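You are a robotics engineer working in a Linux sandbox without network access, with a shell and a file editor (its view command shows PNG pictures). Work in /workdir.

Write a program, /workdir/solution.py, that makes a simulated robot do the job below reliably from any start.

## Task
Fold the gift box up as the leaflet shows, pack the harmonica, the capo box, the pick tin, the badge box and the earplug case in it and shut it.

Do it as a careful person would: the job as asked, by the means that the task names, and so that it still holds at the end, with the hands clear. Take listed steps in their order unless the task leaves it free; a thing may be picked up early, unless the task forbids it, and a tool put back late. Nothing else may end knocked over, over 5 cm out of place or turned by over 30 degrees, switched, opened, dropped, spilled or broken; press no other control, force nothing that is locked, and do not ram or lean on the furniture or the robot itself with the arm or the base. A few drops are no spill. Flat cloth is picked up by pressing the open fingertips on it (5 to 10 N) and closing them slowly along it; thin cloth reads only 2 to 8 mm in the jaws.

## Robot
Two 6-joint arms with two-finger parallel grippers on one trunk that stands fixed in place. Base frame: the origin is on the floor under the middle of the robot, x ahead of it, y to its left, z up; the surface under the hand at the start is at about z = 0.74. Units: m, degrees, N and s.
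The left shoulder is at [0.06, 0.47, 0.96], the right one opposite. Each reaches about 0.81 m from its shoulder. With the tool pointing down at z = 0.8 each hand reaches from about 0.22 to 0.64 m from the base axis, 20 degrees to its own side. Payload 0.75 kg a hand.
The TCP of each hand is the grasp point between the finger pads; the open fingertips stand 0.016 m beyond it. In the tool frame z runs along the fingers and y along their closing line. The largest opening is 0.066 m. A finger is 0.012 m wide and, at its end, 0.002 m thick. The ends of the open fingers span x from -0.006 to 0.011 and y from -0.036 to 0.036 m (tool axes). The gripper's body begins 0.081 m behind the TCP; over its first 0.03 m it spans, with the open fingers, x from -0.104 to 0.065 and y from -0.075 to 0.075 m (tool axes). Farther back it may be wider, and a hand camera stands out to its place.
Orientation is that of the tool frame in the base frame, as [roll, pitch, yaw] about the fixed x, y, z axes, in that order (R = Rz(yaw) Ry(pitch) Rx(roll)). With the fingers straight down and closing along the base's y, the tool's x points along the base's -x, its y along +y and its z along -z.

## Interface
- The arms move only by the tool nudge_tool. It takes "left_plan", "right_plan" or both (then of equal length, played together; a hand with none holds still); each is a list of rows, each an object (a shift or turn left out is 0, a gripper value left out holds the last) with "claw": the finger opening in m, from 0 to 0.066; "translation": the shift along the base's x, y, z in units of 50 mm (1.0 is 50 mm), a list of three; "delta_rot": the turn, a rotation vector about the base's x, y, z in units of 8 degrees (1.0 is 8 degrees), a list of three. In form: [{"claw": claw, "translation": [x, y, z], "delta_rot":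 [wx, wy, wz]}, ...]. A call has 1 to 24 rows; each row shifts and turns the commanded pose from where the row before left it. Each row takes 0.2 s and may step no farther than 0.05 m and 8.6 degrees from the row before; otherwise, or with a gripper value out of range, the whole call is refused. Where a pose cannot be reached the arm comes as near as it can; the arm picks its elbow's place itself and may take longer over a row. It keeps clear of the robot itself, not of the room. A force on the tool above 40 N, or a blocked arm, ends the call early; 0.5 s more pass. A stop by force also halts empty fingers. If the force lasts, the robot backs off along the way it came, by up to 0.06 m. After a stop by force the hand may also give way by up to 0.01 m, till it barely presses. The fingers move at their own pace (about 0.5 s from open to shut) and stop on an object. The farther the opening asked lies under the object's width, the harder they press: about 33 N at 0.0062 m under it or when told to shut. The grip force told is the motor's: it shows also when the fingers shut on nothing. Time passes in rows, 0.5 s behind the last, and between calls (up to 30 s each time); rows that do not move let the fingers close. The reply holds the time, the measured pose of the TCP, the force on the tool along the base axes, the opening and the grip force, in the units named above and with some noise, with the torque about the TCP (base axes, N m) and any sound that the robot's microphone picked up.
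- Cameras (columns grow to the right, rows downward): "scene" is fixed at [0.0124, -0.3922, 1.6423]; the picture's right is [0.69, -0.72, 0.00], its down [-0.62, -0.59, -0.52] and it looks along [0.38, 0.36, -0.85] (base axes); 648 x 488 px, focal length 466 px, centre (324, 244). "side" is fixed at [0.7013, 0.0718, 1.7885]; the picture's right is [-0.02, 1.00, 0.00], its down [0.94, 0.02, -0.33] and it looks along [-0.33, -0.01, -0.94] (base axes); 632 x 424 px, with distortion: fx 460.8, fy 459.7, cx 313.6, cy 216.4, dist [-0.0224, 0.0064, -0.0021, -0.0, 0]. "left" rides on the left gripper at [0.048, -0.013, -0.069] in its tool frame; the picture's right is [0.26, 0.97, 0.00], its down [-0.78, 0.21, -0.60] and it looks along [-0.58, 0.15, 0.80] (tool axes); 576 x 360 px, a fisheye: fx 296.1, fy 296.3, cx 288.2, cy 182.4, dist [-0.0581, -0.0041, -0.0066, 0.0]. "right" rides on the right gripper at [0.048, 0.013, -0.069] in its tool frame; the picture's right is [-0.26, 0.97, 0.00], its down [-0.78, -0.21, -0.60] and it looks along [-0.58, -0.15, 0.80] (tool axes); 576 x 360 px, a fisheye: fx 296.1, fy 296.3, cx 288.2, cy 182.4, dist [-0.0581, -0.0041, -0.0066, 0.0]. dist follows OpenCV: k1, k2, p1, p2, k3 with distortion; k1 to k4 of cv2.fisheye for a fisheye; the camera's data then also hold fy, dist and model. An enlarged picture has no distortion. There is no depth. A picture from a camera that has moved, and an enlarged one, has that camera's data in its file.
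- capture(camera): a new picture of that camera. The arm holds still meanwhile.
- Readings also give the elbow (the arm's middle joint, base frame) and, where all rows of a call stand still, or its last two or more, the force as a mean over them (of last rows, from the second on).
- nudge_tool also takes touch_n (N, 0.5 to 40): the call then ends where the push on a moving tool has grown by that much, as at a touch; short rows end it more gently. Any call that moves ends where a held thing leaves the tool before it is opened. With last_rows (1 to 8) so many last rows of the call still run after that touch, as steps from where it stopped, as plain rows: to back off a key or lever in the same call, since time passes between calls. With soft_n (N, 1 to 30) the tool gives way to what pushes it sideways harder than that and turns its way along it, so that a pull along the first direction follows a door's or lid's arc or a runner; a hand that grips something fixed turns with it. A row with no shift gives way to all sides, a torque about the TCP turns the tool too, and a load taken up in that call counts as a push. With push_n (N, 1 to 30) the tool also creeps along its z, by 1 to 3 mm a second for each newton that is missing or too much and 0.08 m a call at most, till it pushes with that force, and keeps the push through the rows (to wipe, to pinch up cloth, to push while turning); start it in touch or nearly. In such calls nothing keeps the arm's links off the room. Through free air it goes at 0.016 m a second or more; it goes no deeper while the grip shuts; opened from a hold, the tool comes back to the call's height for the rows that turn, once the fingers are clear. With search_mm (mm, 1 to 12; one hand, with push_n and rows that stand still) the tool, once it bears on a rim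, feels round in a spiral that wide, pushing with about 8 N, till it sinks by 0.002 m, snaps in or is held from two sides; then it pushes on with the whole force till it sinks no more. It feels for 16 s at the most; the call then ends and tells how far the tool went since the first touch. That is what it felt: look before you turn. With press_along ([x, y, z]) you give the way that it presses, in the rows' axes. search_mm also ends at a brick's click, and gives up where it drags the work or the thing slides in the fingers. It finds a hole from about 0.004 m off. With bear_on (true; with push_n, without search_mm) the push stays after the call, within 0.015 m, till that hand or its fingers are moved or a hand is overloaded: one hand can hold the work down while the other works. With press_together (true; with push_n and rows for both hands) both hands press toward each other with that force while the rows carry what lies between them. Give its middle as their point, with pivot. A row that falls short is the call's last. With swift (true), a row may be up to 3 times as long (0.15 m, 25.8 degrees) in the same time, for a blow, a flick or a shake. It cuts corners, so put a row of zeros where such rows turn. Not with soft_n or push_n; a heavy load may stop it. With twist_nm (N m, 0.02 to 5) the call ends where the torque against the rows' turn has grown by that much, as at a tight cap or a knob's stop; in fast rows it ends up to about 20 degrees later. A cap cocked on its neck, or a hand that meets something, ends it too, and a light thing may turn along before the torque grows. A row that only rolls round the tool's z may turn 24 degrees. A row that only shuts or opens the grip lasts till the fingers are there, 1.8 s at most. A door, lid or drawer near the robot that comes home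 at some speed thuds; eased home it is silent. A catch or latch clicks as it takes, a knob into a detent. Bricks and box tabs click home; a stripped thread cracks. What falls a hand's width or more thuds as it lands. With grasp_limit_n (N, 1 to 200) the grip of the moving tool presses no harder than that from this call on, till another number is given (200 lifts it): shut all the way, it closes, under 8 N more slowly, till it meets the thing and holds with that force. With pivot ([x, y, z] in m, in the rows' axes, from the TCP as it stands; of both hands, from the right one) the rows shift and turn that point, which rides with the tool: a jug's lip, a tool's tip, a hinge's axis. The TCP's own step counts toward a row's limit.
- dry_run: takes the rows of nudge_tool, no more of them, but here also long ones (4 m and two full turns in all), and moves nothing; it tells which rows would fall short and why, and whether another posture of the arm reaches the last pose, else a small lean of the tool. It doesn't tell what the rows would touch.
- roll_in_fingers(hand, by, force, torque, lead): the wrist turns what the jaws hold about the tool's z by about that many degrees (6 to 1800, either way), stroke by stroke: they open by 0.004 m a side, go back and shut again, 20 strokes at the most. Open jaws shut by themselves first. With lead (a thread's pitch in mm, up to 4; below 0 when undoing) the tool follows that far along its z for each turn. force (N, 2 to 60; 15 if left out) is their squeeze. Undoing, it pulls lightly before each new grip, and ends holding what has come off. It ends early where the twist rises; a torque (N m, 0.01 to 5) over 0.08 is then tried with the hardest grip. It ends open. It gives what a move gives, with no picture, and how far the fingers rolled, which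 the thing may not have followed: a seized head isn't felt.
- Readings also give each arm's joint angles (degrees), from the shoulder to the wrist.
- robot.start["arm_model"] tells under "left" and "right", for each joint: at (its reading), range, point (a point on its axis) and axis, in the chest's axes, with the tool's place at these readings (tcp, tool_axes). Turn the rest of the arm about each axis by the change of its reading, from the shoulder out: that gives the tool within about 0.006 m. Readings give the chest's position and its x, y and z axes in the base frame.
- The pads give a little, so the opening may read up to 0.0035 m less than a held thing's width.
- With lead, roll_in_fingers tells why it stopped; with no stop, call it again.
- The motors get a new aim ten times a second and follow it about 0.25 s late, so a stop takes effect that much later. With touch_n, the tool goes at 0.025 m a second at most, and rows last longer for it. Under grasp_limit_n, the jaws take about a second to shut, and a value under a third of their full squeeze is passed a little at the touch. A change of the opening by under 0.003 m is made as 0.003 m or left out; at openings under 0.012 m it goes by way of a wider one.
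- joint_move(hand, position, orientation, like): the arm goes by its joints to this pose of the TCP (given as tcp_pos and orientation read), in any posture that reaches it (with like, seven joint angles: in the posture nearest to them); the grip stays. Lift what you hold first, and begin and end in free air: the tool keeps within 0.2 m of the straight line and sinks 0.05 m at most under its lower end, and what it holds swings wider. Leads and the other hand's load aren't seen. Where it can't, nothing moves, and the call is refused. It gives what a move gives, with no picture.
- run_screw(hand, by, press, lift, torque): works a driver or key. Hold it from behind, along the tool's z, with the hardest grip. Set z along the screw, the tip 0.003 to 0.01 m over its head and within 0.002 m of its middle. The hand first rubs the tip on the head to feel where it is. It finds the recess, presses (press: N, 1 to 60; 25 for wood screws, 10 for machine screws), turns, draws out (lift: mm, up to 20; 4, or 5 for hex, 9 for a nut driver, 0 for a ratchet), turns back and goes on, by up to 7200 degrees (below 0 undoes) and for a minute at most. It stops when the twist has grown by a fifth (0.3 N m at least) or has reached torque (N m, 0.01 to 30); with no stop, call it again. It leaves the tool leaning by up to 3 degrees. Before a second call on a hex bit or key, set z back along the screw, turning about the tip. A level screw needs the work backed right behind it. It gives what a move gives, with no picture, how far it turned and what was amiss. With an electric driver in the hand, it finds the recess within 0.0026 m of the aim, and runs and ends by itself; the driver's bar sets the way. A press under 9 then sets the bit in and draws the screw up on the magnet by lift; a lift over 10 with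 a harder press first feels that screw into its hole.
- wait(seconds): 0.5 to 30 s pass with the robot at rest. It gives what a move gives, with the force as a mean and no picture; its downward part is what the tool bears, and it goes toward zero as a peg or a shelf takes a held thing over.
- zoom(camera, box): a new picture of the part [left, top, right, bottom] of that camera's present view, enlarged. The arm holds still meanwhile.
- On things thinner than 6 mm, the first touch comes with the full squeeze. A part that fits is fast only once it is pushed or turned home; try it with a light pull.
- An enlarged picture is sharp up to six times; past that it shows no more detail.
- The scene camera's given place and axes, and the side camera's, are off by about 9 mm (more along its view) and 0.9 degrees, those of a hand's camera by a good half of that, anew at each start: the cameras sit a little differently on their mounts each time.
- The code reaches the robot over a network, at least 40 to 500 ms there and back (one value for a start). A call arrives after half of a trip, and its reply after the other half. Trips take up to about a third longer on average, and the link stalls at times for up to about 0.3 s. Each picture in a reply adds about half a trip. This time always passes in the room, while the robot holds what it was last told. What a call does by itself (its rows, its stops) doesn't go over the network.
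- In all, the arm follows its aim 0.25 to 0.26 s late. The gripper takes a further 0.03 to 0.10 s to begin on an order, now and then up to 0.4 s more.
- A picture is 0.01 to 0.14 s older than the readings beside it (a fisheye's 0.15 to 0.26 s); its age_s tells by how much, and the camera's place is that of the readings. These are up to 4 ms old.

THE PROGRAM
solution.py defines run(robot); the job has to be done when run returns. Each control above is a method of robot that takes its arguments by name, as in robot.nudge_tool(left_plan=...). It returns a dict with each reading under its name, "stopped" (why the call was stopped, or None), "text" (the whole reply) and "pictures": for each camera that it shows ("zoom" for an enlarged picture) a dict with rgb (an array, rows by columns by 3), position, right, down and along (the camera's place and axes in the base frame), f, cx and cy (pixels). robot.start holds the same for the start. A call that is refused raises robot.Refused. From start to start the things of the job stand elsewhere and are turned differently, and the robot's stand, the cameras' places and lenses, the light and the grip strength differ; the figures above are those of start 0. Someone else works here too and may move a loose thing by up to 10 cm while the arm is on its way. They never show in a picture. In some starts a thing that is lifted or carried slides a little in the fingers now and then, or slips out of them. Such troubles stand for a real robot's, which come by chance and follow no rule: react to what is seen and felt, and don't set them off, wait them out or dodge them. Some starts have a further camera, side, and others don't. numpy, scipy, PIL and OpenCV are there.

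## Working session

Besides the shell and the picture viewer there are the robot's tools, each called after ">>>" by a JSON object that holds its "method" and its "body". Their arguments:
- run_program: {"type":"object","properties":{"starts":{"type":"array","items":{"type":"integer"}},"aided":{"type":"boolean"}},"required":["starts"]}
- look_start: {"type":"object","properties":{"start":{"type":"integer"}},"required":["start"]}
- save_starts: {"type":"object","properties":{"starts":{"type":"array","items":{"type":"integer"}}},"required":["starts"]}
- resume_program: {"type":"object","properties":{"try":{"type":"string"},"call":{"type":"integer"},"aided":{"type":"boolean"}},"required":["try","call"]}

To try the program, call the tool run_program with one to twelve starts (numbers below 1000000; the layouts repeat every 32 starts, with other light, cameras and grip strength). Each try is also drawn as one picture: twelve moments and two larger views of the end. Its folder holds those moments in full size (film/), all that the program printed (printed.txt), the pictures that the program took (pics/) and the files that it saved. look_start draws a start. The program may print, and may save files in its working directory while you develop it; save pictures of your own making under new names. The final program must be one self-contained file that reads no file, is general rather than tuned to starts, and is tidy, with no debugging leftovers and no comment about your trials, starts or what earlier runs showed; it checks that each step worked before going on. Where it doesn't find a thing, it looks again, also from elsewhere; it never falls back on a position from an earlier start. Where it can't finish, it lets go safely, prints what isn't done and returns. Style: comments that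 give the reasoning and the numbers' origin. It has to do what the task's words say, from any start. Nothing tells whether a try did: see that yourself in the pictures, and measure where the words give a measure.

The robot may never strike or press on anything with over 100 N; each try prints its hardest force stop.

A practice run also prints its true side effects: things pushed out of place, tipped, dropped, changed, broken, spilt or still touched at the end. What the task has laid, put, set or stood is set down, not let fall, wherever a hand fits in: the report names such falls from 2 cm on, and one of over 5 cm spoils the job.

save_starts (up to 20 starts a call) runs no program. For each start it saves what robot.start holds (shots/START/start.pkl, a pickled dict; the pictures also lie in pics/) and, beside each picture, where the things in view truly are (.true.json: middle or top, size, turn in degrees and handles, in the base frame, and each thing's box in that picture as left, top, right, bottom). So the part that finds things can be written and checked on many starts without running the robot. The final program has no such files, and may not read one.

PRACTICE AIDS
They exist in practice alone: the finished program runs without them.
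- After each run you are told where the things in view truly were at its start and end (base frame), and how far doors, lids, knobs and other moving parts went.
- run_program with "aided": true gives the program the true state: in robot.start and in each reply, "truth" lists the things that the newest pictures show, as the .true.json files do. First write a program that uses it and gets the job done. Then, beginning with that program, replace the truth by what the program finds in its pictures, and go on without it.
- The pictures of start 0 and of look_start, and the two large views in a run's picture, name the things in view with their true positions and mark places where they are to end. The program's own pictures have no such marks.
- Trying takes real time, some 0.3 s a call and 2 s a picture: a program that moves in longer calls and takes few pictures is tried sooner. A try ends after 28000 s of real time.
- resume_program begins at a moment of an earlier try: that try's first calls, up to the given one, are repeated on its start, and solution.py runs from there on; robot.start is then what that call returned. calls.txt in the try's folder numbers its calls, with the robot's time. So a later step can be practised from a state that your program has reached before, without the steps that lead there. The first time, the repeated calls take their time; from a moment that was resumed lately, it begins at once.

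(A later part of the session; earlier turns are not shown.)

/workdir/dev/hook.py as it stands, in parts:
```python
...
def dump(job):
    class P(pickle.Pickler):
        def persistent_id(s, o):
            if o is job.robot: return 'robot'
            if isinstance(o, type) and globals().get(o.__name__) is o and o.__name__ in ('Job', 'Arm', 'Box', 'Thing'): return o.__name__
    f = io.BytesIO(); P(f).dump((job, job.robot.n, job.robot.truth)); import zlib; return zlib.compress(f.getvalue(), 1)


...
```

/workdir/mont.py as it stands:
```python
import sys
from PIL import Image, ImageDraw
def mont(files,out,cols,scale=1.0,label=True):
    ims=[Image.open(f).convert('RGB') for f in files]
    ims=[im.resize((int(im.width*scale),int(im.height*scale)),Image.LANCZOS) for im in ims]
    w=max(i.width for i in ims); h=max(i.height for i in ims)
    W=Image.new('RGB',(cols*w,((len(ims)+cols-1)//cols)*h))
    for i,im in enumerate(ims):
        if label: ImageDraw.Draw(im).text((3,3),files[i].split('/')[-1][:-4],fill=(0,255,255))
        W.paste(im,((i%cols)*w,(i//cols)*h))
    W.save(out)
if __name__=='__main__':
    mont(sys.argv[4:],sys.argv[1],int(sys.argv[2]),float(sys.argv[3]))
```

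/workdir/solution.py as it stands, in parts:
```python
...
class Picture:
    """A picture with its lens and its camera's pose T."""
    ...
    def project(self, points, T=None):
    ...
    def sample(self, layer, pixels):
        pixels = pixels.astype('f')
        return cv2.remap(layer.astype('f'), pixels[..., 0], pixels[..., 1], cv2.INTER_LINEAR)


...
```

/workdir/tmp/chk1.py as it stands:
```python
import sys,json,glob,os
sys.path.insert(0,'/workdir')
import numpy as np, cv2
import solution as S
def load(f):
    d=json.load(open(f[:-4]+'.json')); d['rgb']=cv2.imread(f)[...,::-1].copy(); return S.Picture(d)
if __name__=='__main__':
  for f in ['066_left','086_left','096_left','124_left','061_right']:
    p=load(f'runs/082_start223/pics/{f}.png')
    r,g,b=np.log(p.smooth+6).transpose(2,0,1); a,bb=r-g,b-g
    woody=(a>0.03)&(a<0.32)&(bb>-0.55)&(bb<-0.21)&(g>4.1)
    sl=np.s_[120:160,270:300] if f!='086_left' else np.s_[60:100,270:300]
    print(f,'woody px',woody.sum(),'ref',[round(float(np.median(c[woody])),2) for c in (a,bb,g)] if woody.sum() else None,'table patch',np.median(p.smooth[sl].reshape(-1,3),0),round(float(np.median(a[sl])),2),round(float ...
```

>>> {"method": "save_starts", "body": {"starts": [5020,5021,5022,5023,5024,5025,5026,5027,5028,5029,5030,5031,5032,5033,5034,5035,5036,5037,5038,5039]}}

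```text
shots/5020: start.pkl, pics/000_scene.true.json, pics/000_right.true.json, pics/000_left.true.json, pics/000_side.true.json
shots/5021: start.pkl, pics/000_scene.true.json, pics/000_right.true.json, pics/000_left.true.json, pics/000_side.true.json
shots/5022: start.pkl, pics/000_scene.true.json, pics/000_right.true.json, pics/000_left.true.json, pics/000_side.true.json
shots/5023: start.pkl, pics/000_scene.true.json, pics/000_right.true.json, pics/000_left.true.json, pics/000_side.true.json
shots/5024: start.pkl, pics/000_scene.true.json, pics/000_right.true.json, pics/000_left.true.json, pics/000_side.true.json
shots/5025: start.pkl, pics/000_scene.true.json, pics/000_right.true.json, pics/000_left.true.json, pics/000_side.true.json
shots/5026: start.pkl, pics/000_scene.true.json, pics/000_right.true.json, pics/000_left.true.json, pics/000_side.true.json
shots/5027: start.pkl, pics/000_scene.true.json, pics/000_right.true.json, pics/000_left.true.json, pics/000_side.true.json
shots/5028: start.pkl, pics/000_scene.true.json, pics/000_right.true.json, pics/000_left.true.json, pics/000_side.true.json
shots/5029: start.pkl, pics/000_scene.true.json, pics/000_right.true.json, pics/000_left.true.json, pics/000_side.true.json
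shots/5030: start.pkl, pics/000_scene.true.json, pics/000_right.true.json, pics/000_left.true.json, pics/000_side.true.json
shots/5031: start.pkl, pics/000_scene.true.json, pics/000_right.true.json, pics/000_left.true.json, pics/000_side.true.json
shots/5032: start.pkl, pics/000_scene.true.json, pics/000_right.true.json, pics/000_left.true.json, pics/000_side.true.json
shots/5033: start.pkl, pics/000_scene.true.json, pics/000_right.true.json, pics/000_left.true.json, pics/000_side.true.json
shots/5034: start.pkl, pics/000_scene.true.json, pics/000_right.true.json, pics/000_left.true.json, pics/000_side.true.json
shots/5035: start.pkl, pics/000_scene.true.json, pics/000_right.true.json, pics/000_left.true.json, pics/000_side.true.json
shots/5036: start.pkl, pics/000_scene.true.json, pics/000_right.true.json, pics/000_left.true.json, pics/000_side.true.json
shots/5037: start.pkl, pics/000_scene.true.json, pics/000_right.true.json, pics/000_left.true.json, pics/000_side.true.json
shots/5038: start.pkl, pics/000_scene.true.json, pics/000_right.true.json, pics/000_left.true.json, pics/000_side.true.json
shots/5039: start.pkl, pics/000_scene.true.json, pics/000_right.true.json, pics/000_left.true.json, pics/000_side.true.json
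```

>>> {"method": "save_starts", "body": {"starts": [5040,5041,5042,5043,5044,5045,5046,5047,5048,5049,5050,5051,5052,5053,5054,5055,5056,5057,5058,5059]}}

```text
shots/5040: start.pkl, pics/000_scene.true.json, pics/000_right.true.json, pics/000_left.true.json, pics/000_side.true.json
shots/5041: start.pkl, pics/000_scene.true.json, pics/000_right.true.json, pics/000_left.true.json, pics/000_side.true.json
shots/5042: start.pkl, pics/000_scene.true.json, pics/000_right.true.json, pics/000_left.true.json, pics/000_side.true.json
shots/5043: start.pkl, pics/000_scene.true.json, pics/000_right.true.json, pics/000_left.true.json, pics/000_side.true.json
shots/5044: start.pkl, pics/000_scene.true.json, pics/000_right.true.json, pics/000_left.true.json, pics/000_side.true.json
shots/5045: start.pkl, pics/000_scene.true.json, pics/000_right.true.json, pics/000_left.true.json, pics/000_side.true.json
shots/5046: start.pkl, pics/000_scene.true.json, pics/000_right.true.json, pics/000_left.true.json, pics/000_side.true.json
shots/5047: start.pkl, pics/000_scene.true.json, pics/000_right.true.json, pics/000_left.true.json, pics/000_side.true.json
shots/5048: start.pkl, pics/000_scene.true.json, pics/000_right.true.json, pics/000_left.true.json, pics/000_side.true.json
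shots/5049: start.pkl, pics/000_scene.true.json, pics/000_right.true.json, pics/000_left.true.json, pics/000_side.true.json
shots/5050: start.pkl, pics/000_scene.true.json, pics/000_right.true.json, pics/000_left.true.json, pics/000_side.true.json
shots/5051: start.pkl, pics/000_scene.true.json, pics/000_right.true.json, pics/000_left.true.json, pics/000_side.true.json
shots/5052: start.pkl, pics/000_scene.true.json, pics/000_right.true.json, pics/000_left.true.json, pics/000_side.true.json
shots/5053: start.pkl, pics/000_scene.true.json, pics/000_right.true.json, pics/000_left.true.json, pics/000_side.true.json
shots/5054: start.pkl, pics/000_scene.true.json, pics/000_right.true.json, pics/000_left.true.json, pics/000_side.true.json
shots/5055: start.pkl, pics/000_scene.true.json, pics/000_right.true.json, pics/000_left.true.json, pics/000_side.true.json
shots/5056: start.pkl, pics/000_scene.true.json, pics/000_right.true.json, pics/000_left.true.json, pics/000_side.true.json
shots/5057: start.pkl, pics/000_scene.true.json, pics/000_right.true.json, pics/000_left.true.json, pics/000_side.true.json
shots/5058: start.pkl, pics/000_scene.true.json, pics/000_right.true.json, pics/000_left.true.json, pics/000_side.true.json
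shots/5059: start.pkl, pics/000_scene.true.json, pics/000_right.true.json, pics/000_left.true.json, pics/000_side.true.json
```

>>> {"method": "save_starts", "body": {"starts": [5060,5061,5062,5063,5064,5065,5066,5067,5068,5069,5070,5071,5072,5073,5074,5075,5076,5077,5078,5079]}}

```text
shots/5060: start.pkl, pics/000_scene.true.json, pics/000_right.true.json, pics/000_left.true.json, pics/000_side.true.json
shots/5061: start.pkl, pics/000_scene.true.json, pics/000_right.true.json, pics/000_left.true.json, pics/000_side.true.json
shots/5062: start.pkl, pics/000_scene.true.json, pics/000_right.true.json, pics/000_left.true.json, pics/000_side.true.json
shots/5063: start.pkl, pics/000_scene.true.json, pics/000_right.true.json, pics/000_left.true.json, pics/000_side.true.json
shots/5064: start.pkl, pics/000_scene.true.json, pics/000_right.true.json, pics/000_left.true.json, pics/000_side.true.json
shots/5065: start.pkl, pics/000_scene.true.json, pics/000_right.true.json, pics/000_left.true.json, pics/000_side.true.json
shots/5066: start.pkl, pics/000_scene.true.json, pics/000_right.true.json, pics/000_left.true.json, pics/000_side.true.json
shots/5067: start.pkl, pics/000_scene.true.json, pics/000_right.true.json, pics/000_left.true.json, pics/000_side.true.json
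shots/5068: start.pkl, pics/000_scene.true.json, pics/000_right.true.json, pics/000_left.true.json, pics/000_side.true.json
shots/5069: start.pkl, pics/000_scene.true.json, pics/000_right.true.json, pics/000_left.true.json, pics/000_side.true.json
shots/5070: start.pkl, pics/000_scene.true.json, pics/000_right.true.json, pics/000_left.true.json, pics/000_side.true.json
shots/5071: start.pkl, pics/000_scene.true.json, pics/000_right.true.json, pics/000_left.true.json, pics/000_side.true.json
shots/5072: start.pkl, pics/000_scene.true.json, pics/000_right.true.json, pics/000_left.true.json, pics/000_side.true.json
shots/5073: start.pkl, pics/000_scene.true.json, pics/000_right.true.json, pics/000_left.true.json, pics/000_side.true.json
shots/5074: start.pkl, pics/000_scene.true.json, pics/000_right.true.json, pics/000_left.true.json, pics/000_side.true.json
shots/5075: start.pkl, pics/000_scene.true.json, pics/000_right.true.json, pics/000_left.true.json, pics/000_side.true.json
shots/5076: start.pkl, pics/000_scene.true.json, pics/000_right.true.json, pics/000_left.true.json, pics/000_side.true.json
shots/5077: start.pkl, pics/000_scene.true.json, pics/000_right.true.json, pics/000_left.true.json, pics/000_side.true.json
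shots/5078: start.pkl, pics/000_scene.true.json, pics/000_right.true.json, pics/000_left.true.json, pics/000_side.true.json
shots/5079: start.pkl, pics/000_scene.true.json, pics/000_right.true.json, pics/000_left.true.json, pics/000_side.true.json
```

>>> {"method": "save_starts", "body": {"starts": [5080,5081,5082,5083,5084,5085,5086,5087,5088,5089,5090,5091,5092,5093,5094,5095,5096,5097,5098,5099]}}

```text
shots/5080: start.pkl, pics/000_scene.true.json, pics/000_right.true.json, pics/000_left.true.json, pics/000_side.true.json
shots/5081: start.pkl, pics/000_scene.true.json, pics/000_right.true.json, pics/000_left.true.json, pics/000_side.true.json
shots/5082: start.pkl, pics/000_scene.true.json, pics/000_right.true.json, pics/000_left.true.json, pics/000_side.true.json
shots/5083: start.pkl, pics/000_scene.true.json, pics/000_right.true.json, pics/000_left.true.json, pics/000_side.true.json
shots/5084: start.pkl, pics/000_scene.true.json, pics/000_right.true.json, pics/000_left.true.json, pics/000_side.true.json
shots/5085: start.pkl, pics/000_scene.true.json, pics/000_right.true.json, pics/000_left.true.json, pics/000_side.true.json
shots/5086: start.pkl, pics/000_scene.true.json, pics/000_right.true.json, pics/000_left.true.json, pics/000_side.true.json
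shots/5087: start.pkl, pics/000_scene.true.json, pics/000_right.true.json, pics/000_left.true.json, pics/000_side.true.json
shots/5088: start.pkl, pics/000_scene.true.json, pics/000_right.true.json, pics/000_left.true.json, pics/000_side.true.json
shots/5089: start.pkl, pics/000_scene.true.json, pics/000_right.true.json, pics/000_left.true.json, pics/000_side.true.json
shots/5090: start.pkl, pics/000_scene.true.json, pics/000_right.true.json, pics/000_left.true.json, pics/000_side.true.json
shots/5091: start.pkl, pics/000_scene.true.json, pics/000_right.true.json, pics/000_left.true.json, pics/000_side.true.json
shots/5092: start.pkl, pics/000_scene.true.json, pics/000_right.true.json, pics/000_left.true.json, pics/000_side.true.json
shots/5093: start.pkl, pics/000_scene.true.json, pics/000_right.true.json, pics/000_left.true.json, pics/000_side.true.json
shots/5094: start.pkl, pics/000_scene.true.json, pics/000_right.true.json, pics/000_left.true.json, pics/000_side.true.json
shots/5095: start.pkl, pics/000_scene.true.json, pics/000_right.true.json, pics/000_left.true.json, pics/000_side.true.json
shots/5096: start.pkl, pics/000_scene.true.json, pics/000_right.true.json, pics/000_left.true.json, pics/000_side.true.json
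shots/5097: start.pkl, pics/000_scene.true.json, pics/000_right.true.json, pics/000_left.true.json, pics/000_side.true.json
shots/5098: start.pkl, pics/000_scene.true.json, pics/000_right.true.json, pics/000_left.true.json, pics/000_side.true.json
shots/5099: start.pkl, pics/000_scene.true.json, pics/000_right.true.json, pics/000_left.true.json, pics/000_side.true.json
```

```bash
cd /workdir && cat src/b_motion.py
```

```text
# ------------------------------------------------------------------------------------------------------------ motion

OPEN = 66  # mm
TIPS = 0.016  # the fingertips' distance beyond the TCP
EASY_STRETCH = 0.56  # with the wrist farther from the shoulder, joint friction reads nearly as the 40 N force stop

# How each soft joint trails its command, from its readings at rest: degrees per N m of the arm's weight, degrees of
# play, and degrees per N m of a push at the tool. The first two are only first guesses and are learnt on the way.
SAG = np.array([0, 0.17, 0.08, 0.9, 0.5, 0])
PLAY = np.array([0.21, 1.1, 0.54, 0.12, 0.37, 0.26])
GIVE = np.array([0.33, 0.17, 0.17, 0.7, 0.7, 3.0])

# Points on the gripper's rail, its two cameras and its motor, in tool axes from the fingertips (mm), and their spans.
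PARTS = [((-22, 22), range(-75, 76, 25), (-97, -127)), ((-104, -75, -45), (-22, 22), (-104, -151)),
         ((40, 65), (-30, 0, 30), (-78, -116)), ((-35, 35), (-35, 35), (-150, -186))]
BODY = np.array([point for part in PARTS for point in product(*part)]) / 1e3
SPANS = np.array([[(min(values), max(values)) for values in part] for part in PARTS]) / 1e3


def body_clearance(T, points):
    """About how far the nearest of the points is from the gripper's body; below 0 it is inside."""
    points = apply(inverse(T), points)[:, None]
    return np.maximum(SPANS[..., 0] - points, points - SPANS[..., 1]).max(2).min(initial=1)


def finger_point(side, outer, back, gap, edge):
    """A point of a finger in tool axes from the tips (mm), `back` behind them. The tip is 10 by 1.9 mm, and the
    slopes are those of its four faces as the hand camera shows them."""
    x = 5 + 0.18 * back if edge > 0 else -5 - 0.376 * back
    return np.array([x, side * (gap / 2 + (1.9 + 0.47 * back if outer else 0.106 * back)), -back])


def gripper(gap):
    """Points all over the gripper at this opening."""
    fingers = [finger_point(side, outer, back, gap, edge)
               for side, outer, back, edge in product((1, -1), (0, 1), range(0, 61, 6), (1, -1))]
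    return np.r_[np.array(fingers) / 1e3, BODY]


class Arm:
    """An arm's readings and calibration, and the commands that bring its fingertips where they are wanted."""

    def __init__(self, hand, start):
        self.hand = hand
        self.read(start)
        self.zero = np.zeros(6)  # the joints' zero errors
        self.tool = pose(UP * TIPS)  # the point midway between the fingertips, from the TCP
        self.camera = inverse(self.reading) @ Picture(start['pictures'][hand]).T
        self.aim = self.q.copy()  # the joint readings that the last move aimed at
        self.ordered = self.q - SAG * gravity(hand, self.q)
        self.command = forward(hand, self.ordered)
        self.sure = True  # whether the command above is known to be the robot's
        self.way = np.zeros(6)  # the side of its play that each joint lies on, -1 to 1
        self.lag = np.stack([np.zeros(6), SAG, -PLAY], 1)
        self.doubt = np.array([np.diag([0.3, 0.3 * sag, 0.3 * play]) ** 2 for sag, play in zip(SAG, PLAY)])
        self.leftover = np.zeros((3, 6))
        self.force, self.contact = np.zeros(3), np.zeros(3)  # the push that is kept up, and where on the tool

    def read(self, reply):
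        told = np.delete(reply[self.hand + '_joint angles'], 2)
        self.reading = pose(reply[self.hand + '_tcp_pos'],
                            Rotation.from_euler('xyz', reply[self.hand + '_orientation'], degrees=True).as_matrix())
        q = joints_for(self.hand, self.reading, told)  # the pose is told more finely than the angles
        self.q = told if q is None or abs(q - told).max() > 0.6 else q
        self.gap = reply[self.hand + '_finger_gap'] * 1e3

    def restart(self):
        """After a stop, or a row that fell short, the robot commands about what keeps the hand where it is."""
        self.aim, self.ordered = self.q.copy(), self.q - (self.lag * self.causes(self.q)).sum(1)
        self.command, self.force, self.sure = forward(self.hand, self.ordered), np.zeros(3), False

    def at(self, q):
        return forward(self.hand, q + self.zero) @ self.tool

    def now(self):
        return self.at(self.q)

    def goal(self):
        return self.at(self.aim)

    def stretch(self, T):
        return np.linalg.norm(apply(T @ inverse(self.tool), -UP * HAND) - SHOULDER[self.hand])

    def joints(self, T, near=None):
        q = joints_for(self.hand, T @ inverse(self.tool), None if near is None else near + self.zero)
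        return q - self.zero if q is not None and ((q - self.zero > LOWEST) & (q - self.zero < HIGHEST)).all() else None

    def solve(self, T, near=None):
        q = self.joints(T, near)
        if q is None:
            raise Trouble(f'the {self.hand} hand cannot reach {T[:3, 3].round(3)}')
        return q

    def line(self, goals, step=0.03, angle=7):
        """A joint path along straight lines through the goals."""
        path = [self.aim]
        for goal in goals:
            T = self.at(path[-1])
            count = max(1, int(np.ceil(max(np.divide(apart(T, goal), (step, angle))) - 1e-6)))
            for i in range(count):
                path.append(self.solve(blend(T, goal, (i + 1) / count), path[-1]))
        return path[1:]

    def swing(self, goal, step=0.04):
        """A joint path that takes the tips straight to the goal and lets the wrist turn the way its limits allow."""
        start, end = self.aim, self.solve(goal)
        poses = [self.at(q) for q in np.linspace(start, end, 9)]
        count = 8 * max(max(np.divide(apart(a, b), (step, 7.5))) for a, b in zip(poses, poses[1:]))
        count = int(max(count, abs(end - start).max() / 12)) + 1
        path = []
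        for share in np.arange(1, count + 1) / count:
            q = start + (end - start) * share
            T = pose(poses[0][:3, 3] + (goal - poses[0])[:3, 3] * share, self.at(q)[:3, :3])
            straight = self.joints(T, q)
            path.append(q if straight is None or abs(straight - q).max() > 40 else straight)
        return path

    def causes(self, q):
        return np.stack([np.ones(6), gravity(self.hand, q), self.way], 1)

    def order(self, q, force):
        """Aims at the readings q: orders the joints beyond them by their lag and by what the push will bend them."""
        self.way, self.aim = np.clip(self.way + (q - self.aim) / 0.12, -1, 1), q
        if force[2] < -5:
            self.way[1] = 1  # a push down takes up the shoulder's play
        _, axes, points = chain(self.hand, q)
        load = (axes * np.cross(apply(self.at(q), self.contact) - points, force)).sum(1)
        error, way, where = self.leftover  # what the model missed at the last stop still holds near there
        near = np.exp(-(((q - where) / [15, 15, 15, 50, 50, 50]) ** 2).sum()) * np.clip(way * self.way, 0, 1)
        self.ordered = q - (self.lag * self.causes(q)).sum(1) - error * near + GIVE * load
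        return forward(self.hand, self.ordered)

    def learn(self):
        """Updates each joint's lag by recursive least squares from where it came to rest in free air."""
        causes = self.causes(self.q)
        if not self.sure:
            self.ordered = self.q - (self.lag * causes).sum(1)
            self.command, self.sure = forward(self.hand, self.ordered), True
        for j, error in enumerate(self.q - self.ordered - (self.lag * causes).sum(1)):
            self.doubt[j][0, 0] += 0.01 ** 2
            gain = self.doubt[j] @ causes[j] / (causes[j] @ self.doubt[j] @ causes[j] + 0.25 ** 2)
            self.lag[j] += gain * error
            self.doubt[j] -= np.outer(gain, causes[j] @ self.doubt[j])
        self.leftover = np.array([self.q - self.ordered - (self.lag * causes).sum(1), self.way, self.q])


class Rig:
    """Both arms, and the calls to the robot."""

    def __init__(self, robot):
        self.robot = robot
        self.arms = {hand: Arm(hand, robot.start) for hand in SIDE}
        self.clicks = 0

    def call(self, name, **arguments):
        try:
            reply = getattr(self.robot, name)(**arguments)
        except self.robot.Refused as refusal:
            for arm in self.arms.values():
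                arm.aim = arm.q.copy()
            raise Trouble(str(refusal)) from None
        if 'left_tcp_pos' in reply:
            for arm in self.arms.values():
                arm.read(reply)
        self.clicks += sum(line.count('click') for line in reply['text'].split('\n') if line.startswith('heard'))
        if reply.get('stopped'):
            # A stop resets both hands' commands, so a hand that was only holding the box has to press anew.
            holding = {arm: (arm.aim, arm.force) for hand, arm in self.arms.items() if arm.force.any()
                       and f'({hand} hand)' not in reply['stopped'] and hand + '_plan' not in arguments}
            for arm in self.arms.values():
                arm.restart()
            for arm, (q, force) in holding.items():
                self.play({arm: [q] * 3}, force={arm: force})
        return reply

    def play(self, paths, claw=None, force=None, free=False, **options):
        """Plays joint paths together. `claw` gives openings in mm (one, or one a row) and `force` the push that is to
        have built up by the end. After a move through free air the arms learn their lag."""
        count = max(map(len, paths.values()))
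        paths = {arm: np.array([arm.aim, *path]) for arm, path in paths.items()}
        forces = {arm: np.linspace(arm.force, (force or {}).get(arm, arm.force), count + 1) for arm in paths}
        plans = {arm: [] for arm in paths}
        for i in range(1, count + 1):
            goals = {}
            for arm, path in paths.items():
                q = np.array([np.interp(i / count, np.linspace(0, 1, len(path)), joint) for joint in path.T])
                arm.force = forces[arm][i]
                goals[arm] = arm.order(q, arm.force)
            split = int(max(max(np.divide(apart(arm.command, T), (0.049, 8.4))) for arm, T in goals.items())) + 1
            for arm, T in goals.items():
                row = {'translation': ((T - arm.command)[:3, 3] / 0.05 / split).tolist(),
                       'delta_rot': (turn_vector(T[:3, :3] @ arm.command[:3, :3].T) / 8 / split).tolist()}
                opening = (claw or {}).get(arm)
                if opening is not None:
                    row['claw'] = float(np.clip(opening[i - 1] if np.ndim(opening) else opening, 0, OPEN) / 1e3)
                plans[arm] += [row] * split
                arm.command = T
        for i in range(0, max(map(len, plans.values())), 24):
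            reply = self.call('nudge_tool', **{arm.hand + '_plan': plan[i:i + 24] for arm, plan in plans.items()},
                              **options)
            if reply['stopped']:
                raise Trouble(reply['stopped'])
            if 'out of reach' in reply['text']:
                for arm in paths:
                    arm.restart()
                raise Trouble('a pose is out of reach')
        for arm in paths:
            if free and not arm.force.any():
                arm.learn()

    def move(self, arm, path, claw=None, force=None, free=False):
        self.play({arm: path}, {arm: claw}, None if force is None else {arm: force}, free)

    def line(self, arm, *goals, step=0.03, angle=7, **more):
        self.move(arm, arm.line(goals, step, angle), **more)

    def push(self, arm, newtons, rows=3):
        """Presses down where the hand is."""
        self.move(arm, [arm.aim] * rows, force=-newtons * UP)

    def settle(self, arm):
        """Takes up what is left of the lag after a move through free air."""
        for _ in range(2):
            if apart(arm.now(), arm.goal())[0] > 0.0015:
                short = arm.aim - arm.q
                arm.way = np.where(abs(short) > 0.15, np.sign(short), arm.way)
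                self.move(arm, [arm.aim], free=True)

    def claw(self, arm, opening, limit=200):
        row = {'claw': float(np.clip(opening, 0, OPEN) / 1e3)}
        self.call('nudge_tool', **{arm.hand + '_plan': [row]}, grasp_limit_n=limit)

    def wait(self, seconds):
        self.call('wait', seconds=seconds)

    def capture(self, camera):
        return Picture(self.call('capture', camera=camera)['pictures'][camera])

    def view(self, arm):
        """A hand camera's picture with its calibrated pose. The picture is up to 0.26 s old, hence the pause."""
        self.wait(0.5)
        if not arm.force.any():
            arm.learn()
        picture = self.capture(arm.hand)
        picture.T = forward(arm.hand, arm.q + arm.zero) @ arm.camera
        return picture
```

```bash
cd /workdir && cat > tmp/chk3.py <<'EOF'
import sys,json,glob,os,re,pickle
sys.path.insert(0,'/workdir'); sys.path.insert(0,'/workdir/tmp')
import numpy as np, cv2
import solution as S
rows=[]
G=np.stack(np.meshgrid(np.arange(0.25,0.7,0.006),np.arange(-0.5,0.5,0.006),[0.74]),-1)[:,:,0]
for d in sorted(glob.glob('shots/*')):
    n=int(d.split('/')[1]); s=pickle.load(open(d+'/start.pkl','rb'))
    for cam,data in s['pictures'].items():
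        p=S.Picture(data); px=p.project(G)
        v=p.sample(p.smooth,px).reshape(-1,3); v=v[v.min(1)>0]
        r,g,b=np.log(v+6).T; a,bb=r-g,b-g
        w=(g>np.percentile(g,95)-0.5)&(a<0.58); c=(a>np.median(a[w])+0.42)&(g>3.3)
        grain=np.median(abs(p.rgb.astype('f')-p.smooth)[...,1][p.colour['wood']]) if p.colour['wood'].any() else -1
        lap=np.percentile(abs(cv2.Laplacian(p.smooth[...,1],cv2.CV_32F)),99.5)/np.exp(np.median(g[w]))*100
        rows.append((n,cam,np.median(a[w]),np.median(bb[w]),np.exp(np.median(g[w]))-6,np.median(a[c]),np.median(bb[c]),(v[w,0]>252).mean(),(v[w,1]>252).mean(),grain,lap))
A=np.array([r[2:] for r in rows]); print(len(rows)); print('wa wb wg ca cb clipR clipG grain sharp'); np.set_printoptions(suppress=True,linewidth=160); print(np.percentile(A,[0,1,5,25,50,75,95,99,100],axis=0).round(2))
for k in (0,1,2,7,8):
    for i in list(A[:,k].argsort()[:4])+list(A[:,k].argsort()[-4:]): print(k,rows[i][:2],A[i].round(2))
pickle.dump(rows,open('tmp/casts2.pkl','wb'))
EOF
time python3 tmp/chk3.py
```

```text
528
wa wb wg ca cb clipR clipG grain sharp
[[  0.01  -0.48 101.24   0.71  -0.26   0.     0.     0.4   11.02]
 [  0.07  -0.45 116.43   0.76  -0.24   0.     0.     0.42  12.21]
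 [  0.12  -0.43 124.59   0.8   -0.21   0.     0.     0.48  13.97]
 [  0.15  -0.38 140.72   0.84  -0.17   0.     0.     0.63  19.71]
 [  0.17  -0.35 151.52   0.86  -0.14   0.     0.     0.79  23.18]
 [  0.2   -0.32 164.61   0.88  -0.11   0.     0.     1.    27.27]
 [  0.23  -0.28 188.71   0.92  -0.08   0.04   0.     1.22  35.78]
 [  0.25  -0.25 205.42   0.95  -0.05   0.25   0.02   1.38  39.86]
 [  0.29  -0.2  250.19   0.97  -0.01   0.78   0.47   1.65  43.58]]
0 (5010, 'left') [  0.01  -0.32 250.19   0.82  -0.14   0.78   0.47   0.94  19.21]
0 (5052, 'scene') [  0.03  -0.29 141.46   0.71  -0.07   0.     0.     1.14  36.85]
0 (5065, 'scene') [  0.06  -0.23 147.61   0.76  -0.04   0.     0.     0.98  22.62]
0 (5017, 'left') [  0.07  -0.2  212.83   0.75  -0.01   0.     0.     1.19  20.43]
0 (6, 'left') [  0.27  -0.45 151.86   0.96  -0.24   0.     0.     0.49  17.23]
0 (5044, 'right') [  0.27  -0.48 146.05   0.95  -0.26   0.     0.     0.65  12.75]
0 (5087, 'right') [  0.28  -0.43 144.06   0.97  -0.21   0.     0.     1.13  16.02]
0 (5089, 'side') [  0.29  -0.42 158.95   0.97  -0.22   0.     0.     0.8   28.86]
1 (5044, 'right') [  0.27  -0.48 146.05   0.95  -0.26   0.     0.     0.65  12.75]
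1 (5025, 'right') [  0.22  -0.46 123.99   0.92  -0.24   0.     0.     0.75  23.49]
1 (5079, 'scene') [  0.21  -0.46 127.31   0.91  -0.24   0.     0.     0.96  27.01]
1 (5079, 'right') [  0.22  -0.46 141.44   0.9   -0.24   0.     0.     0.75  17.96]
1 (5003, 'scene') [  0.11  -0.24 169.72   0.81  -0.08   0.     0.     0.91  27.02]
1 (5017, 'right') [  0.12  -0.24 169.85   0.8   -0.04   0.     0.     0.86  21.6 ]
1 (5065, 'scene') [  0.06  -0.23 147.61   0.76  -0.04   0.     0.     0.98  22.62]
1 (5017, 'left') [  0.07  -0.2  212.83   0.75  -0.01   0.     0.     1.19  20.43]
2 (5052, 'left') [  0.22  -0.39 101.24   0.94  -0.19   0.     0.     0.53  14.18]
2 (5014, 'side') [  0.19  -0.36 107.83   0.9   -0.15   0.     0.     1.14  22.21]
2 (5034, 'scene') [  0.13  -0.32 108.52   0.84  -0.1    0.     0.     1.09  29.47]
2 (5020, 'right') [  0.24  -0.39 110.6    0.95  -0.17   0.     0.     0.85  19.02]
2 (5085, 'left') [  0.15  -0.29 206.85   0.83  -0.09   0.25   0.01   0.73  22.91]
2 (5050, 'left') [  0.13  -0.32 211.31   0.8   -0.12   0.18   0.01   0.7   20.52]
2 (5017, 'left') [  0.07  -0.2  212.83   0.75  -0.01   0.     0.     1.19  20.43]
2 (5010, 'left') [  0.01  -0.32 250.19   0.82  -0.14   0.78   0.47   0.94  19.21]
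7 (5069, 'right') [  0.2   -0.38 134.4    0.88  -0.15   0.     0.     0.4   17.93]
7 (5051, 'left') [  0.16  -0.34 150.17   0.85  -0.13   0.     0.     0.4   14.07]
7 (8, 'right') [  0.12  -0.31 164.49   0.8   -0.1    0.     0.     0.41  12.09]
7 (5076, 'right') [  0.13  -0.33 146.79   0.82  -0.11   0.     0.     0.41  15.82]
7 (5047, 'scene') [  0.14  -0.32 164.93   0.82  -0.12   0.     0.     1.52  37.75]
7 (5031, 'scene') [  0.18  -0.35 178.88   0.85  -0.15   0.     0.     1.63  30.48]
7 (5017, 'scene') [  0.14  -0.25 200.39   0.8   -0.05   0.24   0.     1.64  32.78]
7 (5095, 'scene') [  0.2   -0.35 155.09   0.88  -0.13   0.     0.     1.65  31.08]
8 (5082, 'right') [  0.17  -0.35 157.69   0.84  -0.13   0.     0.     0.83  11.02]
8 (5048, 'right') [  0.17  -0.32 170.67   0.84  -0.1    0.01   0.     0.8   11.56]
8 (5072, 'right') [  0.16  -0.34 166.23   0.84  -0.12   0.     0.     0.68  11.69]
8 (5096, 'left') [  0.21  -0.39 164.65   0.9   -0.2    0.     0.     0.5   12.09]
8 (7, 'scene') [  0.22  -0.41 121.87   0.92  -0.2    0.     0.     0.81  40.4 ]
8 (5085, 'scene') [  0.19  -0.31 153.91   0.87  -0.11   0.     0.     1.07  40.67]
8 (19, 'scene') [  0.14  -0.31 130.81   0.83  -0.08   0.     0.     1.24  42.54]
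8 (5048, 'scene') [  0.18  -0.34 151.48   0.87  -0.13   0.     0.     1.    43.58]
real	0m10.790s
user	0m10.255s
sys	0m0.578s
```

```bash
cd /workdir && cat > tmp/chk4.py <<'EOF'
import sys,json,glob,os,re,pickle
sys.path.insert(0,'/workdir'); sys.path.insert(0,'/workdir/tmp')
import numpy as np, cv2
import solution as S
from chk1 import load
G=np.stack(np.meshgrid(np.arange(0.25,0.7,0.006),np.arange(-0.5,0.5,0.006),0.74),-1)[:,:,0]
out=[]
for d in sorted(glob.glob('runs/08[02]_start*')):
    for cam in ('left','right'):
        R=[]
        for f in sorted(glob.glob(d+f'/pics/*_{cam}.png')):
            p=load(f)
            r,g,b=np.log(p.smooth+6).transpose(2,0,1); a,bb=r-g,b-g
            woody=(a>0.03)&(a<0.32)&(bb>-0.55)&(bb<-0.21)&(g>4.1)
            old=[np.median(c[woody]) for c in (a,bb,g)] if woody.sum()>500 else (0.18,-0.37,5.0)
            r,g,b=np.log(p.sample(p.smooth,p.project(G)).reshape(-1,3)+6).T; a,bb=r-g,b-g
            w=(a<0.56)&(bb<-0.1)&(g>4.1)
            if w.any(): w&=g>np.percentile(g[w],95)-0.6
            new=[np.median(c[w]) for c in (a,bb,g)] if w.any() else (0.18,-0.37,5.0)
            R.append((f,w.sum(),*new,*old,woody.sum()))
        A=np.array([x[1:] for x in R]); m=np.median(A[:,1:3],0)
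        out+=[(x[0],*x[1:],*(np.array(x[2:4])-m),*(np.array(x[5:7])-m)) for x in R]
pickle.dump(out,open('tmp/w4.pkl','wb'))
A=np.array([x[1:] for x in out]); np.set_printoptions(suppress=True,linewidth=160)
print(len(A),'count newa newb newg olda oldb oldg oldcount dna dnb doa dob'); print(np.percentile(A,[0,0.1,1,5,50,95,99,99.9,100],axis=0).round(2))
print('new-old g',np.percentile(A[:,3]-A[:,6],[0,0.1,1,5,50,95,99,99.9,100]).round(2))
for i in np.hypot(A[:,8],A[:,9]).argsort()[-12:]: print(out[i][0],A[i].round(2))
for i in abs(A[:,3]-A[:,6]).argsort()[-6:]: print(out[i][0],A[i].round(2))
EOF
time python3 tmp/chk4.py
```

```text
1812 count newa newb newg olda oldb oldg oldcount dna dnb doa dob
[[    41.        0.       -0.48      4.68      0.07     -0.45      4.47    998.       -0.1      -0.04     -0.13     -0.05]
 [   230.12      0.       -0.47      4.76      0.07     -0.44      4.69   1920.4      -0.06     -0.03     -0.12     -0.04]
 [   866.99      0.04     -0.43      4.84      0.08     -0.43      4.79   9053.17     -0.02     -0.03     -0.01     -0.04]
 [  1397.65      0.09     -0.41      4.92      0.1      -0.41      4.87  20191.85     -0.01     -0.02     -0.       -0.03]
 [  3245.        0.17     -0.34      5.13      0.17     -0.35      5.08  46544.        0.        0.        0.       -0.01]
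 [  5060.35      0.23     -0.25      5.34      0.24     -0.26      5.3  120888.65      0.01      0.03      0.01      0.01]
 [  5764.89      0.26     -0.2       5.51      0.26     -0.23      5.4  131152.68      0.02      0.05      0.12      0.03]
 [  6490.51      0.38     -0.18      5.56      0.29     -0.21      5.46 136581.01      0.09      0.08      0.15      0.23]
 [  6548.        0.39     -0.13      5.56      0.3      -0.21      5.49 137967.        0.14      0.23      0.16      0.24]]
new-old g [-0.2  -0.09 -0.05 -0.02  0.03  0.14  0.26  0.67  0.81]
runs/080_start203/pics/009_left.png [ 4157.       0.      -0.28     5.56     0.13    -0.34     5.41 20588.      -0.01     0.06     0.12     0.01]
runs/080_start203/pics/690_left.png [ 3190.       0.07    -0.36     5.47     0.13    -0.36     5.38 44428.       0.06    -0.01     0.12    -0.02]
runs/080_start203/pics/530_left.png [ 3670.       0.08    -0.35     5.47     0.12    -0.36     5.44 48329.       0.07    -0.01     0.11    -0.02]
runs/080_start203/pics/020_left.png [ 2824.       0.      -0.28     5.56     0.17    -0.31     4.75 12003.      -0.01     0.07     0.16     0.03]
runs/080_start203/pics/489_left.png [ 3678.       0.08    -0.36     5.48     0.11    -0.36     5.45 44486.       0.07    -0.01     0.1     -0.01]
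runs/080_start203/pics/013_left.png [ 2679.       0.08    -0.35     5.48     0.13    -0.36     5.42 35038.       0.07     0.       0.12    -0.01]
runs/080_start203/pics/493_left.png [ 1246.       0.1     -0.36     5.46     0.15    -0.37     5.35 46941.       0.09    -0.01     0.14    -0.02]
runs/080_start210/pics/049_right.png [ 3138.       0.06    -0.22     5.5      0.11    -0.23     5.45 13734.      -0.09     0.03    -0.04     0.02]
runs/080_start203/pics/466_left.png [ 3166.       0.11    -0.36     5.43     0.13    -0.36     5.42 43658.       0.1     -0.02     0.12    -0.02]
runs/080_start203/pics/027_left.png [2547.      0.     -0.23    5.56    0.13   -0.31    5.28 9048.     -0.01    0.11    0.12    0.03]
runs/080_start203/pics/551_left.png [ 1771.       0.15    -0.36     5.4      0.17    -0.38     5.3  62573.       0.14    -0.01     0.16    -0.03]
runs/080_start203/pics/750_right.png [ 875.      0.07   -0.13    5.1     0.17   -0.35    4.87 3619.     -0.1     0.23   -0.      0.01]
runs/082_start223/pics/105_left.png [ 1928.       0.38    -0.46     5.15     0.28    -0.24     4.77 43300.      -0.       0.      -0.1      0.22]
runs/082_start223/pics/076_left.png [ 4188.       0.38    -0.46     5.11     0.29    -0.25     4.67 30098.      -0.       0.      -0.09     0.21]
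runs/082_start222/pics/564_right.png [ 917.      0.07   -0.19    5.25    0.09   -0.23    4.79 9822.      0.01    0.01    0.03   -0.04]
runs/082_start223/pics/024_left.png [1448.      0.38   -0.46    5.13    0.3    -0.25    4.47 8755.      0.      0.01   -0.08    0.21]
runs/082_start222/pics/815_right.png [2858.      0.03   -0.18    5.47    0.13   -0.23    4.74 1021.     -0.04    0.02    0.07   -0.03]
runs/080_start203/pics/020_left.png [ 2824.       0.      -0.28     5.56     0.17    -0.31     4.75 12003.      -0.01     0.07     0.16     0.03]
real	0m41.185s
user	0m38.564s
sys	0m1.635s
```

```bash
cd /workdir && python3 mont.py tmp/a.png 3 0.75 runs/080_start203/pics/{750_right,027_left,020_left,551_left}.png runs/082_start222/pics/{815_right,564_right}.png; python3 - <<'EOF'
import pickle,numpy as np
np.set_printoptions(suppress=True,linewidth=160)
o=pickle.load(open('/workdir/tmp/w4.pkl','rb')); A=np.array([x[1:] for x in o])
for i in A[:,0].argsort()[:8]: print(o[i][0],A[i].round(2))
for i in (A[:,3]-A[:,6]).argsort()[:4]: print(o[i][0],A[i].round(2))
EOF
```

```text
runs/082_start214/pics/830_right.png [  41.      0.1    -0.26    4.96    0.1    -0.27    5.16 3833.      0.      0.02   -0.      0.01]
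runs/080_start201/pics/835_right.png [  59.      0.24   -0.4     4.96    0.23   -0.38    4.95 2130.      0.      0.     -0.      0.02]
runs/082_start215/pics/787_right.png [ 270.      0.23   -0.36    4.85    0.23   -0.37    4.85 7343.      0.02   -0.01    0.03   -0.01]
runs/080_start204/pics/876_right.png [ 290.      0.11   -0.32    4.91    0.12   -0.33    4.92 9953.      0.02   -0.02    0.03   -0.02]
runs/082_start221/pics/805_right.png [ 331.      0.21   -0.38    4.73    0.23   -0.41    4.77 7625.      0.     -0.      0.03   -0.02]
runs/080_start201/pics/864_right.png [ 339.      0.26   -0.4     4.68    0.26   -0.41    4.69 8705.      0.02   -0.      0.03   -0.01]
runs/082_start219/pics/814_right.png [  343.       0.19    -0.35     4.88     0.19    -0.35     4.91 18791.       0.01    -0.03     0.02    -0.03]
runs/082_start214/pics/833_right.png [  478.       0.1     -0.27     5.08     0.11    -0.31     4.94 10844.       0.       0.01     0.02    -0.03]
runs/082_start214/pics/830_right.png [  41.      0.1    -0.26    4.96    0.1    -0.27    5.16 3833.      0.      0.02   -0.      0.01]
runs/082_start223/pics/028_left.png [ 2190.       0.38    -0.46     5.04     0.28    -0.23     5.14 14525.       0.       0.      -0.1      0.24]
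runs/082_start214/pics/016_left.png [ 3979.       0.19    -0.33     5.23     0.19    -0.34     5.32 32603.      -0.01     0.02    -0.01     0.01]
runs/082_start223/pics/115_left.png [ 3784.       0.39    -0.47     5.07     0.26    -0.23     5.14 31392.       0.      -0.01    -0.12     0.23]
```

View /workdir/tmp/a.png

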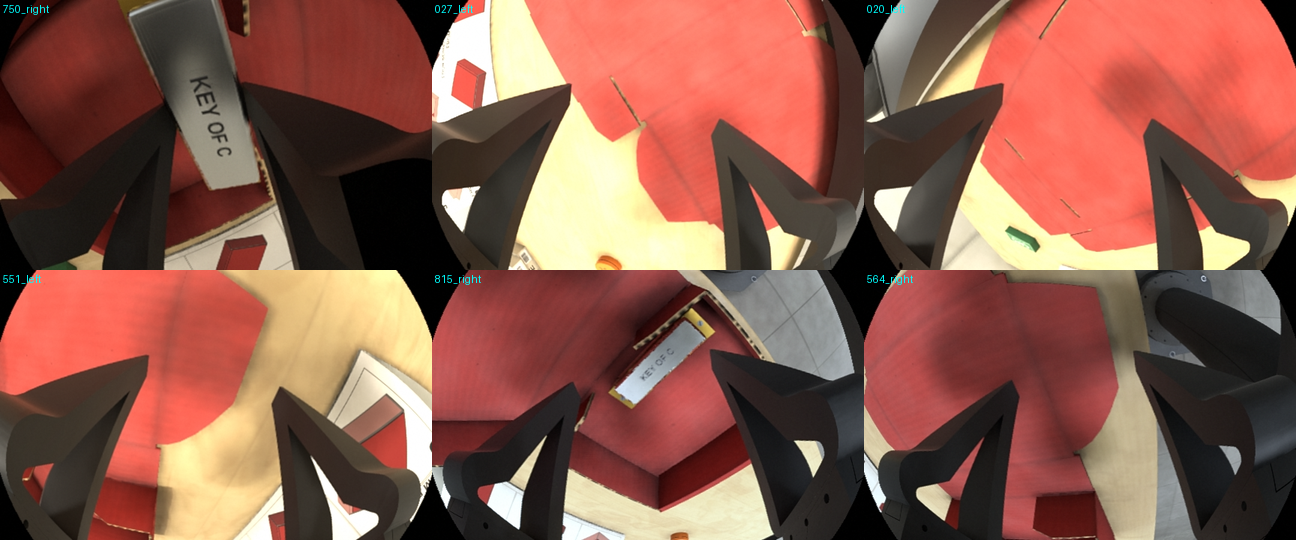

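```bash
cd /workdir && cat dev/hook.py | head -80; grep -n "Picture(" -r src dev | grep -v "^dev/old" | head -20; cat mk.sh mockall.sh
```

```text
# ================================================================================================ development hook
import pickle, io, sys, traceback
np.set_printoptions(precision=1, suppress=True, linewidth=200)
RESUME = None
QUIET = False


class Spy:
    def __init__(s, robot):
        s.robot, s.start, s.Refused, s.n, s.truth, s.log, s.said = robot, robot.start, robot.Refused, 0, {}, [], {}
        s.note(robot.start)

    def note(s, r):
        for t in r.get('truth', []):
            s.truth[t['name']] = dict(t, n=s.n)

    def __getattr__(s, name):
        def call(**kw):
            r = getattr(s.robot, name)(**kw)
            s.n += 1
            s.note(r)
            odd = [l[:330 if 'reach' in l else 60] for l in r['text'].split('\n') if l and not l.startswith(('left_', 'right_', 'time', 'chest', 'taken', 'left joints', 'right joints')) and 'times; it has' not in l and 'stops so far' not in l]
            if odd:
                print(s.n, '!!', odd)
            f, stack = sys._getframe(1), []
            while f:
                if f.f_code.co_name not in ('call', 'play', 'move', 'wrapped', '<lambda>', 'attempt'):
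                    stack.append(f'{f.f_code.co_name}:{f.f_lineno}')
                if f.f_code.co_name == 'run': break
                f = f.f_back
            s.log.append(dict(n=s.n, name=name, stack=stack[:-1], time=r.get('time'), text=odd, truth=r.get('truth'), F={h: r.get(h + '_contact_force') for h in SIDE}))
            return r
        return call


def dump(job):
    class P(pickle.Pickler):
        def persistent_id(s, o):
            if o is job.robot: return 'robot'
            if isinstance(o, type) and globals().get(o.__name__) is o and o.__name__ in ('Job', 'Arm', 'Box', 'Thing'): return o.__name__
    f = io.BytesIO(); P(f).dump((job, job.robot.n, job.robot.truth)); import zlib; return zlib.compress(f.getvalue(), 1)


def load(data, spy):
    import zlib
    class U(pickle.Unpickler):
        def persistent_load(s, o): return spy if o == 'robot' else globals()[o]
    job, spy.n, spy.truth = U(io.BytesIO(zlib.decompress(data))).load()
    return job


def true_angles(spy, fresh=True):
    swap = {'left': 'near', 'right': 'far'}
    if abs(spy.truth.get('gift box', {}).get('yaw', 0)) > 90: swap = {'left': 'far', 'right': 'near'}
    out = {}
    for n, t in spy.truth.items():
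        if 'now' in t and (t['n'] == spy.n or not fresh):
            w = [swap.get(x, x) for x in n[9:].split() if x != 'wall']
            out[' '.join(x for x in w if x != 'lid' or len(w) == 1)] = t['now']
    return out


def spy_on():
    call0, fit0, find0 = Rig.call, fit_box, find_thing

    def call(self, name, **kw):
        try:
            return call0(self, name, **kw)
        finally:
            L = self.robot.log
            if L and 'arms' not in L[-1] and getattr(self, 'box', None):
                L[-1]['arms'] = {h: dict(at=self.local(a.now()[:3, 3]), err=(a.now() - a.goal())[:3, 3] * 1e3, gap=a.gap, force=a.force, q=a.q, T=a.now(), cam=forward(h, a.q + a.zero) @ a.camera) for h, a in self.arms.items()}
                L[-1]['box'] = (self.box.T, dict(self.box.angle)); L[-1]['hands'] = [k[:-5] for k in kw if k.endswith('_plan')]; L[-1]['angles'] = true_angles(self.robot)
    Rig.call = call

    def fit(box, picture, names, anchor, within=0):
        b, share = fit0(box, picture, names, anchor, within); t = SPY.truth.get('gift box'); A = true_angles(SPY, False)
        off = '' if not t else f"off {(b.T[:2, 3] - t['centre'][:2]) * 1e3} {(heading(b.T[:, 1]) - 90 - t['yaw'] + 180) % 360 - 180:.1f}"
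src/b_motion.py:48:        self.camera = inverse(self.reading) @ Picture(start['pictures'][hand]).T
src/b_motion.py:237:        return Picture(self.call('capture', camera=camera)['pictures'][camera])
src/e_bench.py:183:        pictures = [Picture(self.robot.start['pictures'][name]) for name in cameras]
#!/bin/bash
# mk.sh final | mk.sh [python line appended after the hook]
cd /workdir
python3 - "$@" <<'PY'
import sys,glob
s='\n\n\n'.join(open(f).read().strip('\n') for f in sorted(glob.glob('src/*.py')))+'\n'
if sys.argv[1:]!=['final']: s+=open('dev/hook.py').read()+'\n'.join(sys.argv[1:])+'\n'
open('solution.py','w').write(s)
PY
#!/bin/bash
cd /workdir; (FAST=1 python3 dev/mock2.py $(seq 0 15) > tmp/m1.txt 2>&1 &  FAST=1 python3 dev/mock2.py $(seq 16 31) > tmp/m2.txt 2>&1; wait)
python3 - <<'PY'
import re
s=open('/workdir/tmp/m1.txt').read()+open('/workdir/tmp/m2.txt').read()
s=re.sub(r"\d+ !! \['heard: click, click'\]\n","",s); s=re.sub(r"DONE \d+\n +calls (\d+).*",r"ok \1",s); s=re.sub(r"\w+>box:[12]?\d ","",s)
for l in s.split('\n'):
    if 'not done yet' not in l: print(l[:170])
PY
```

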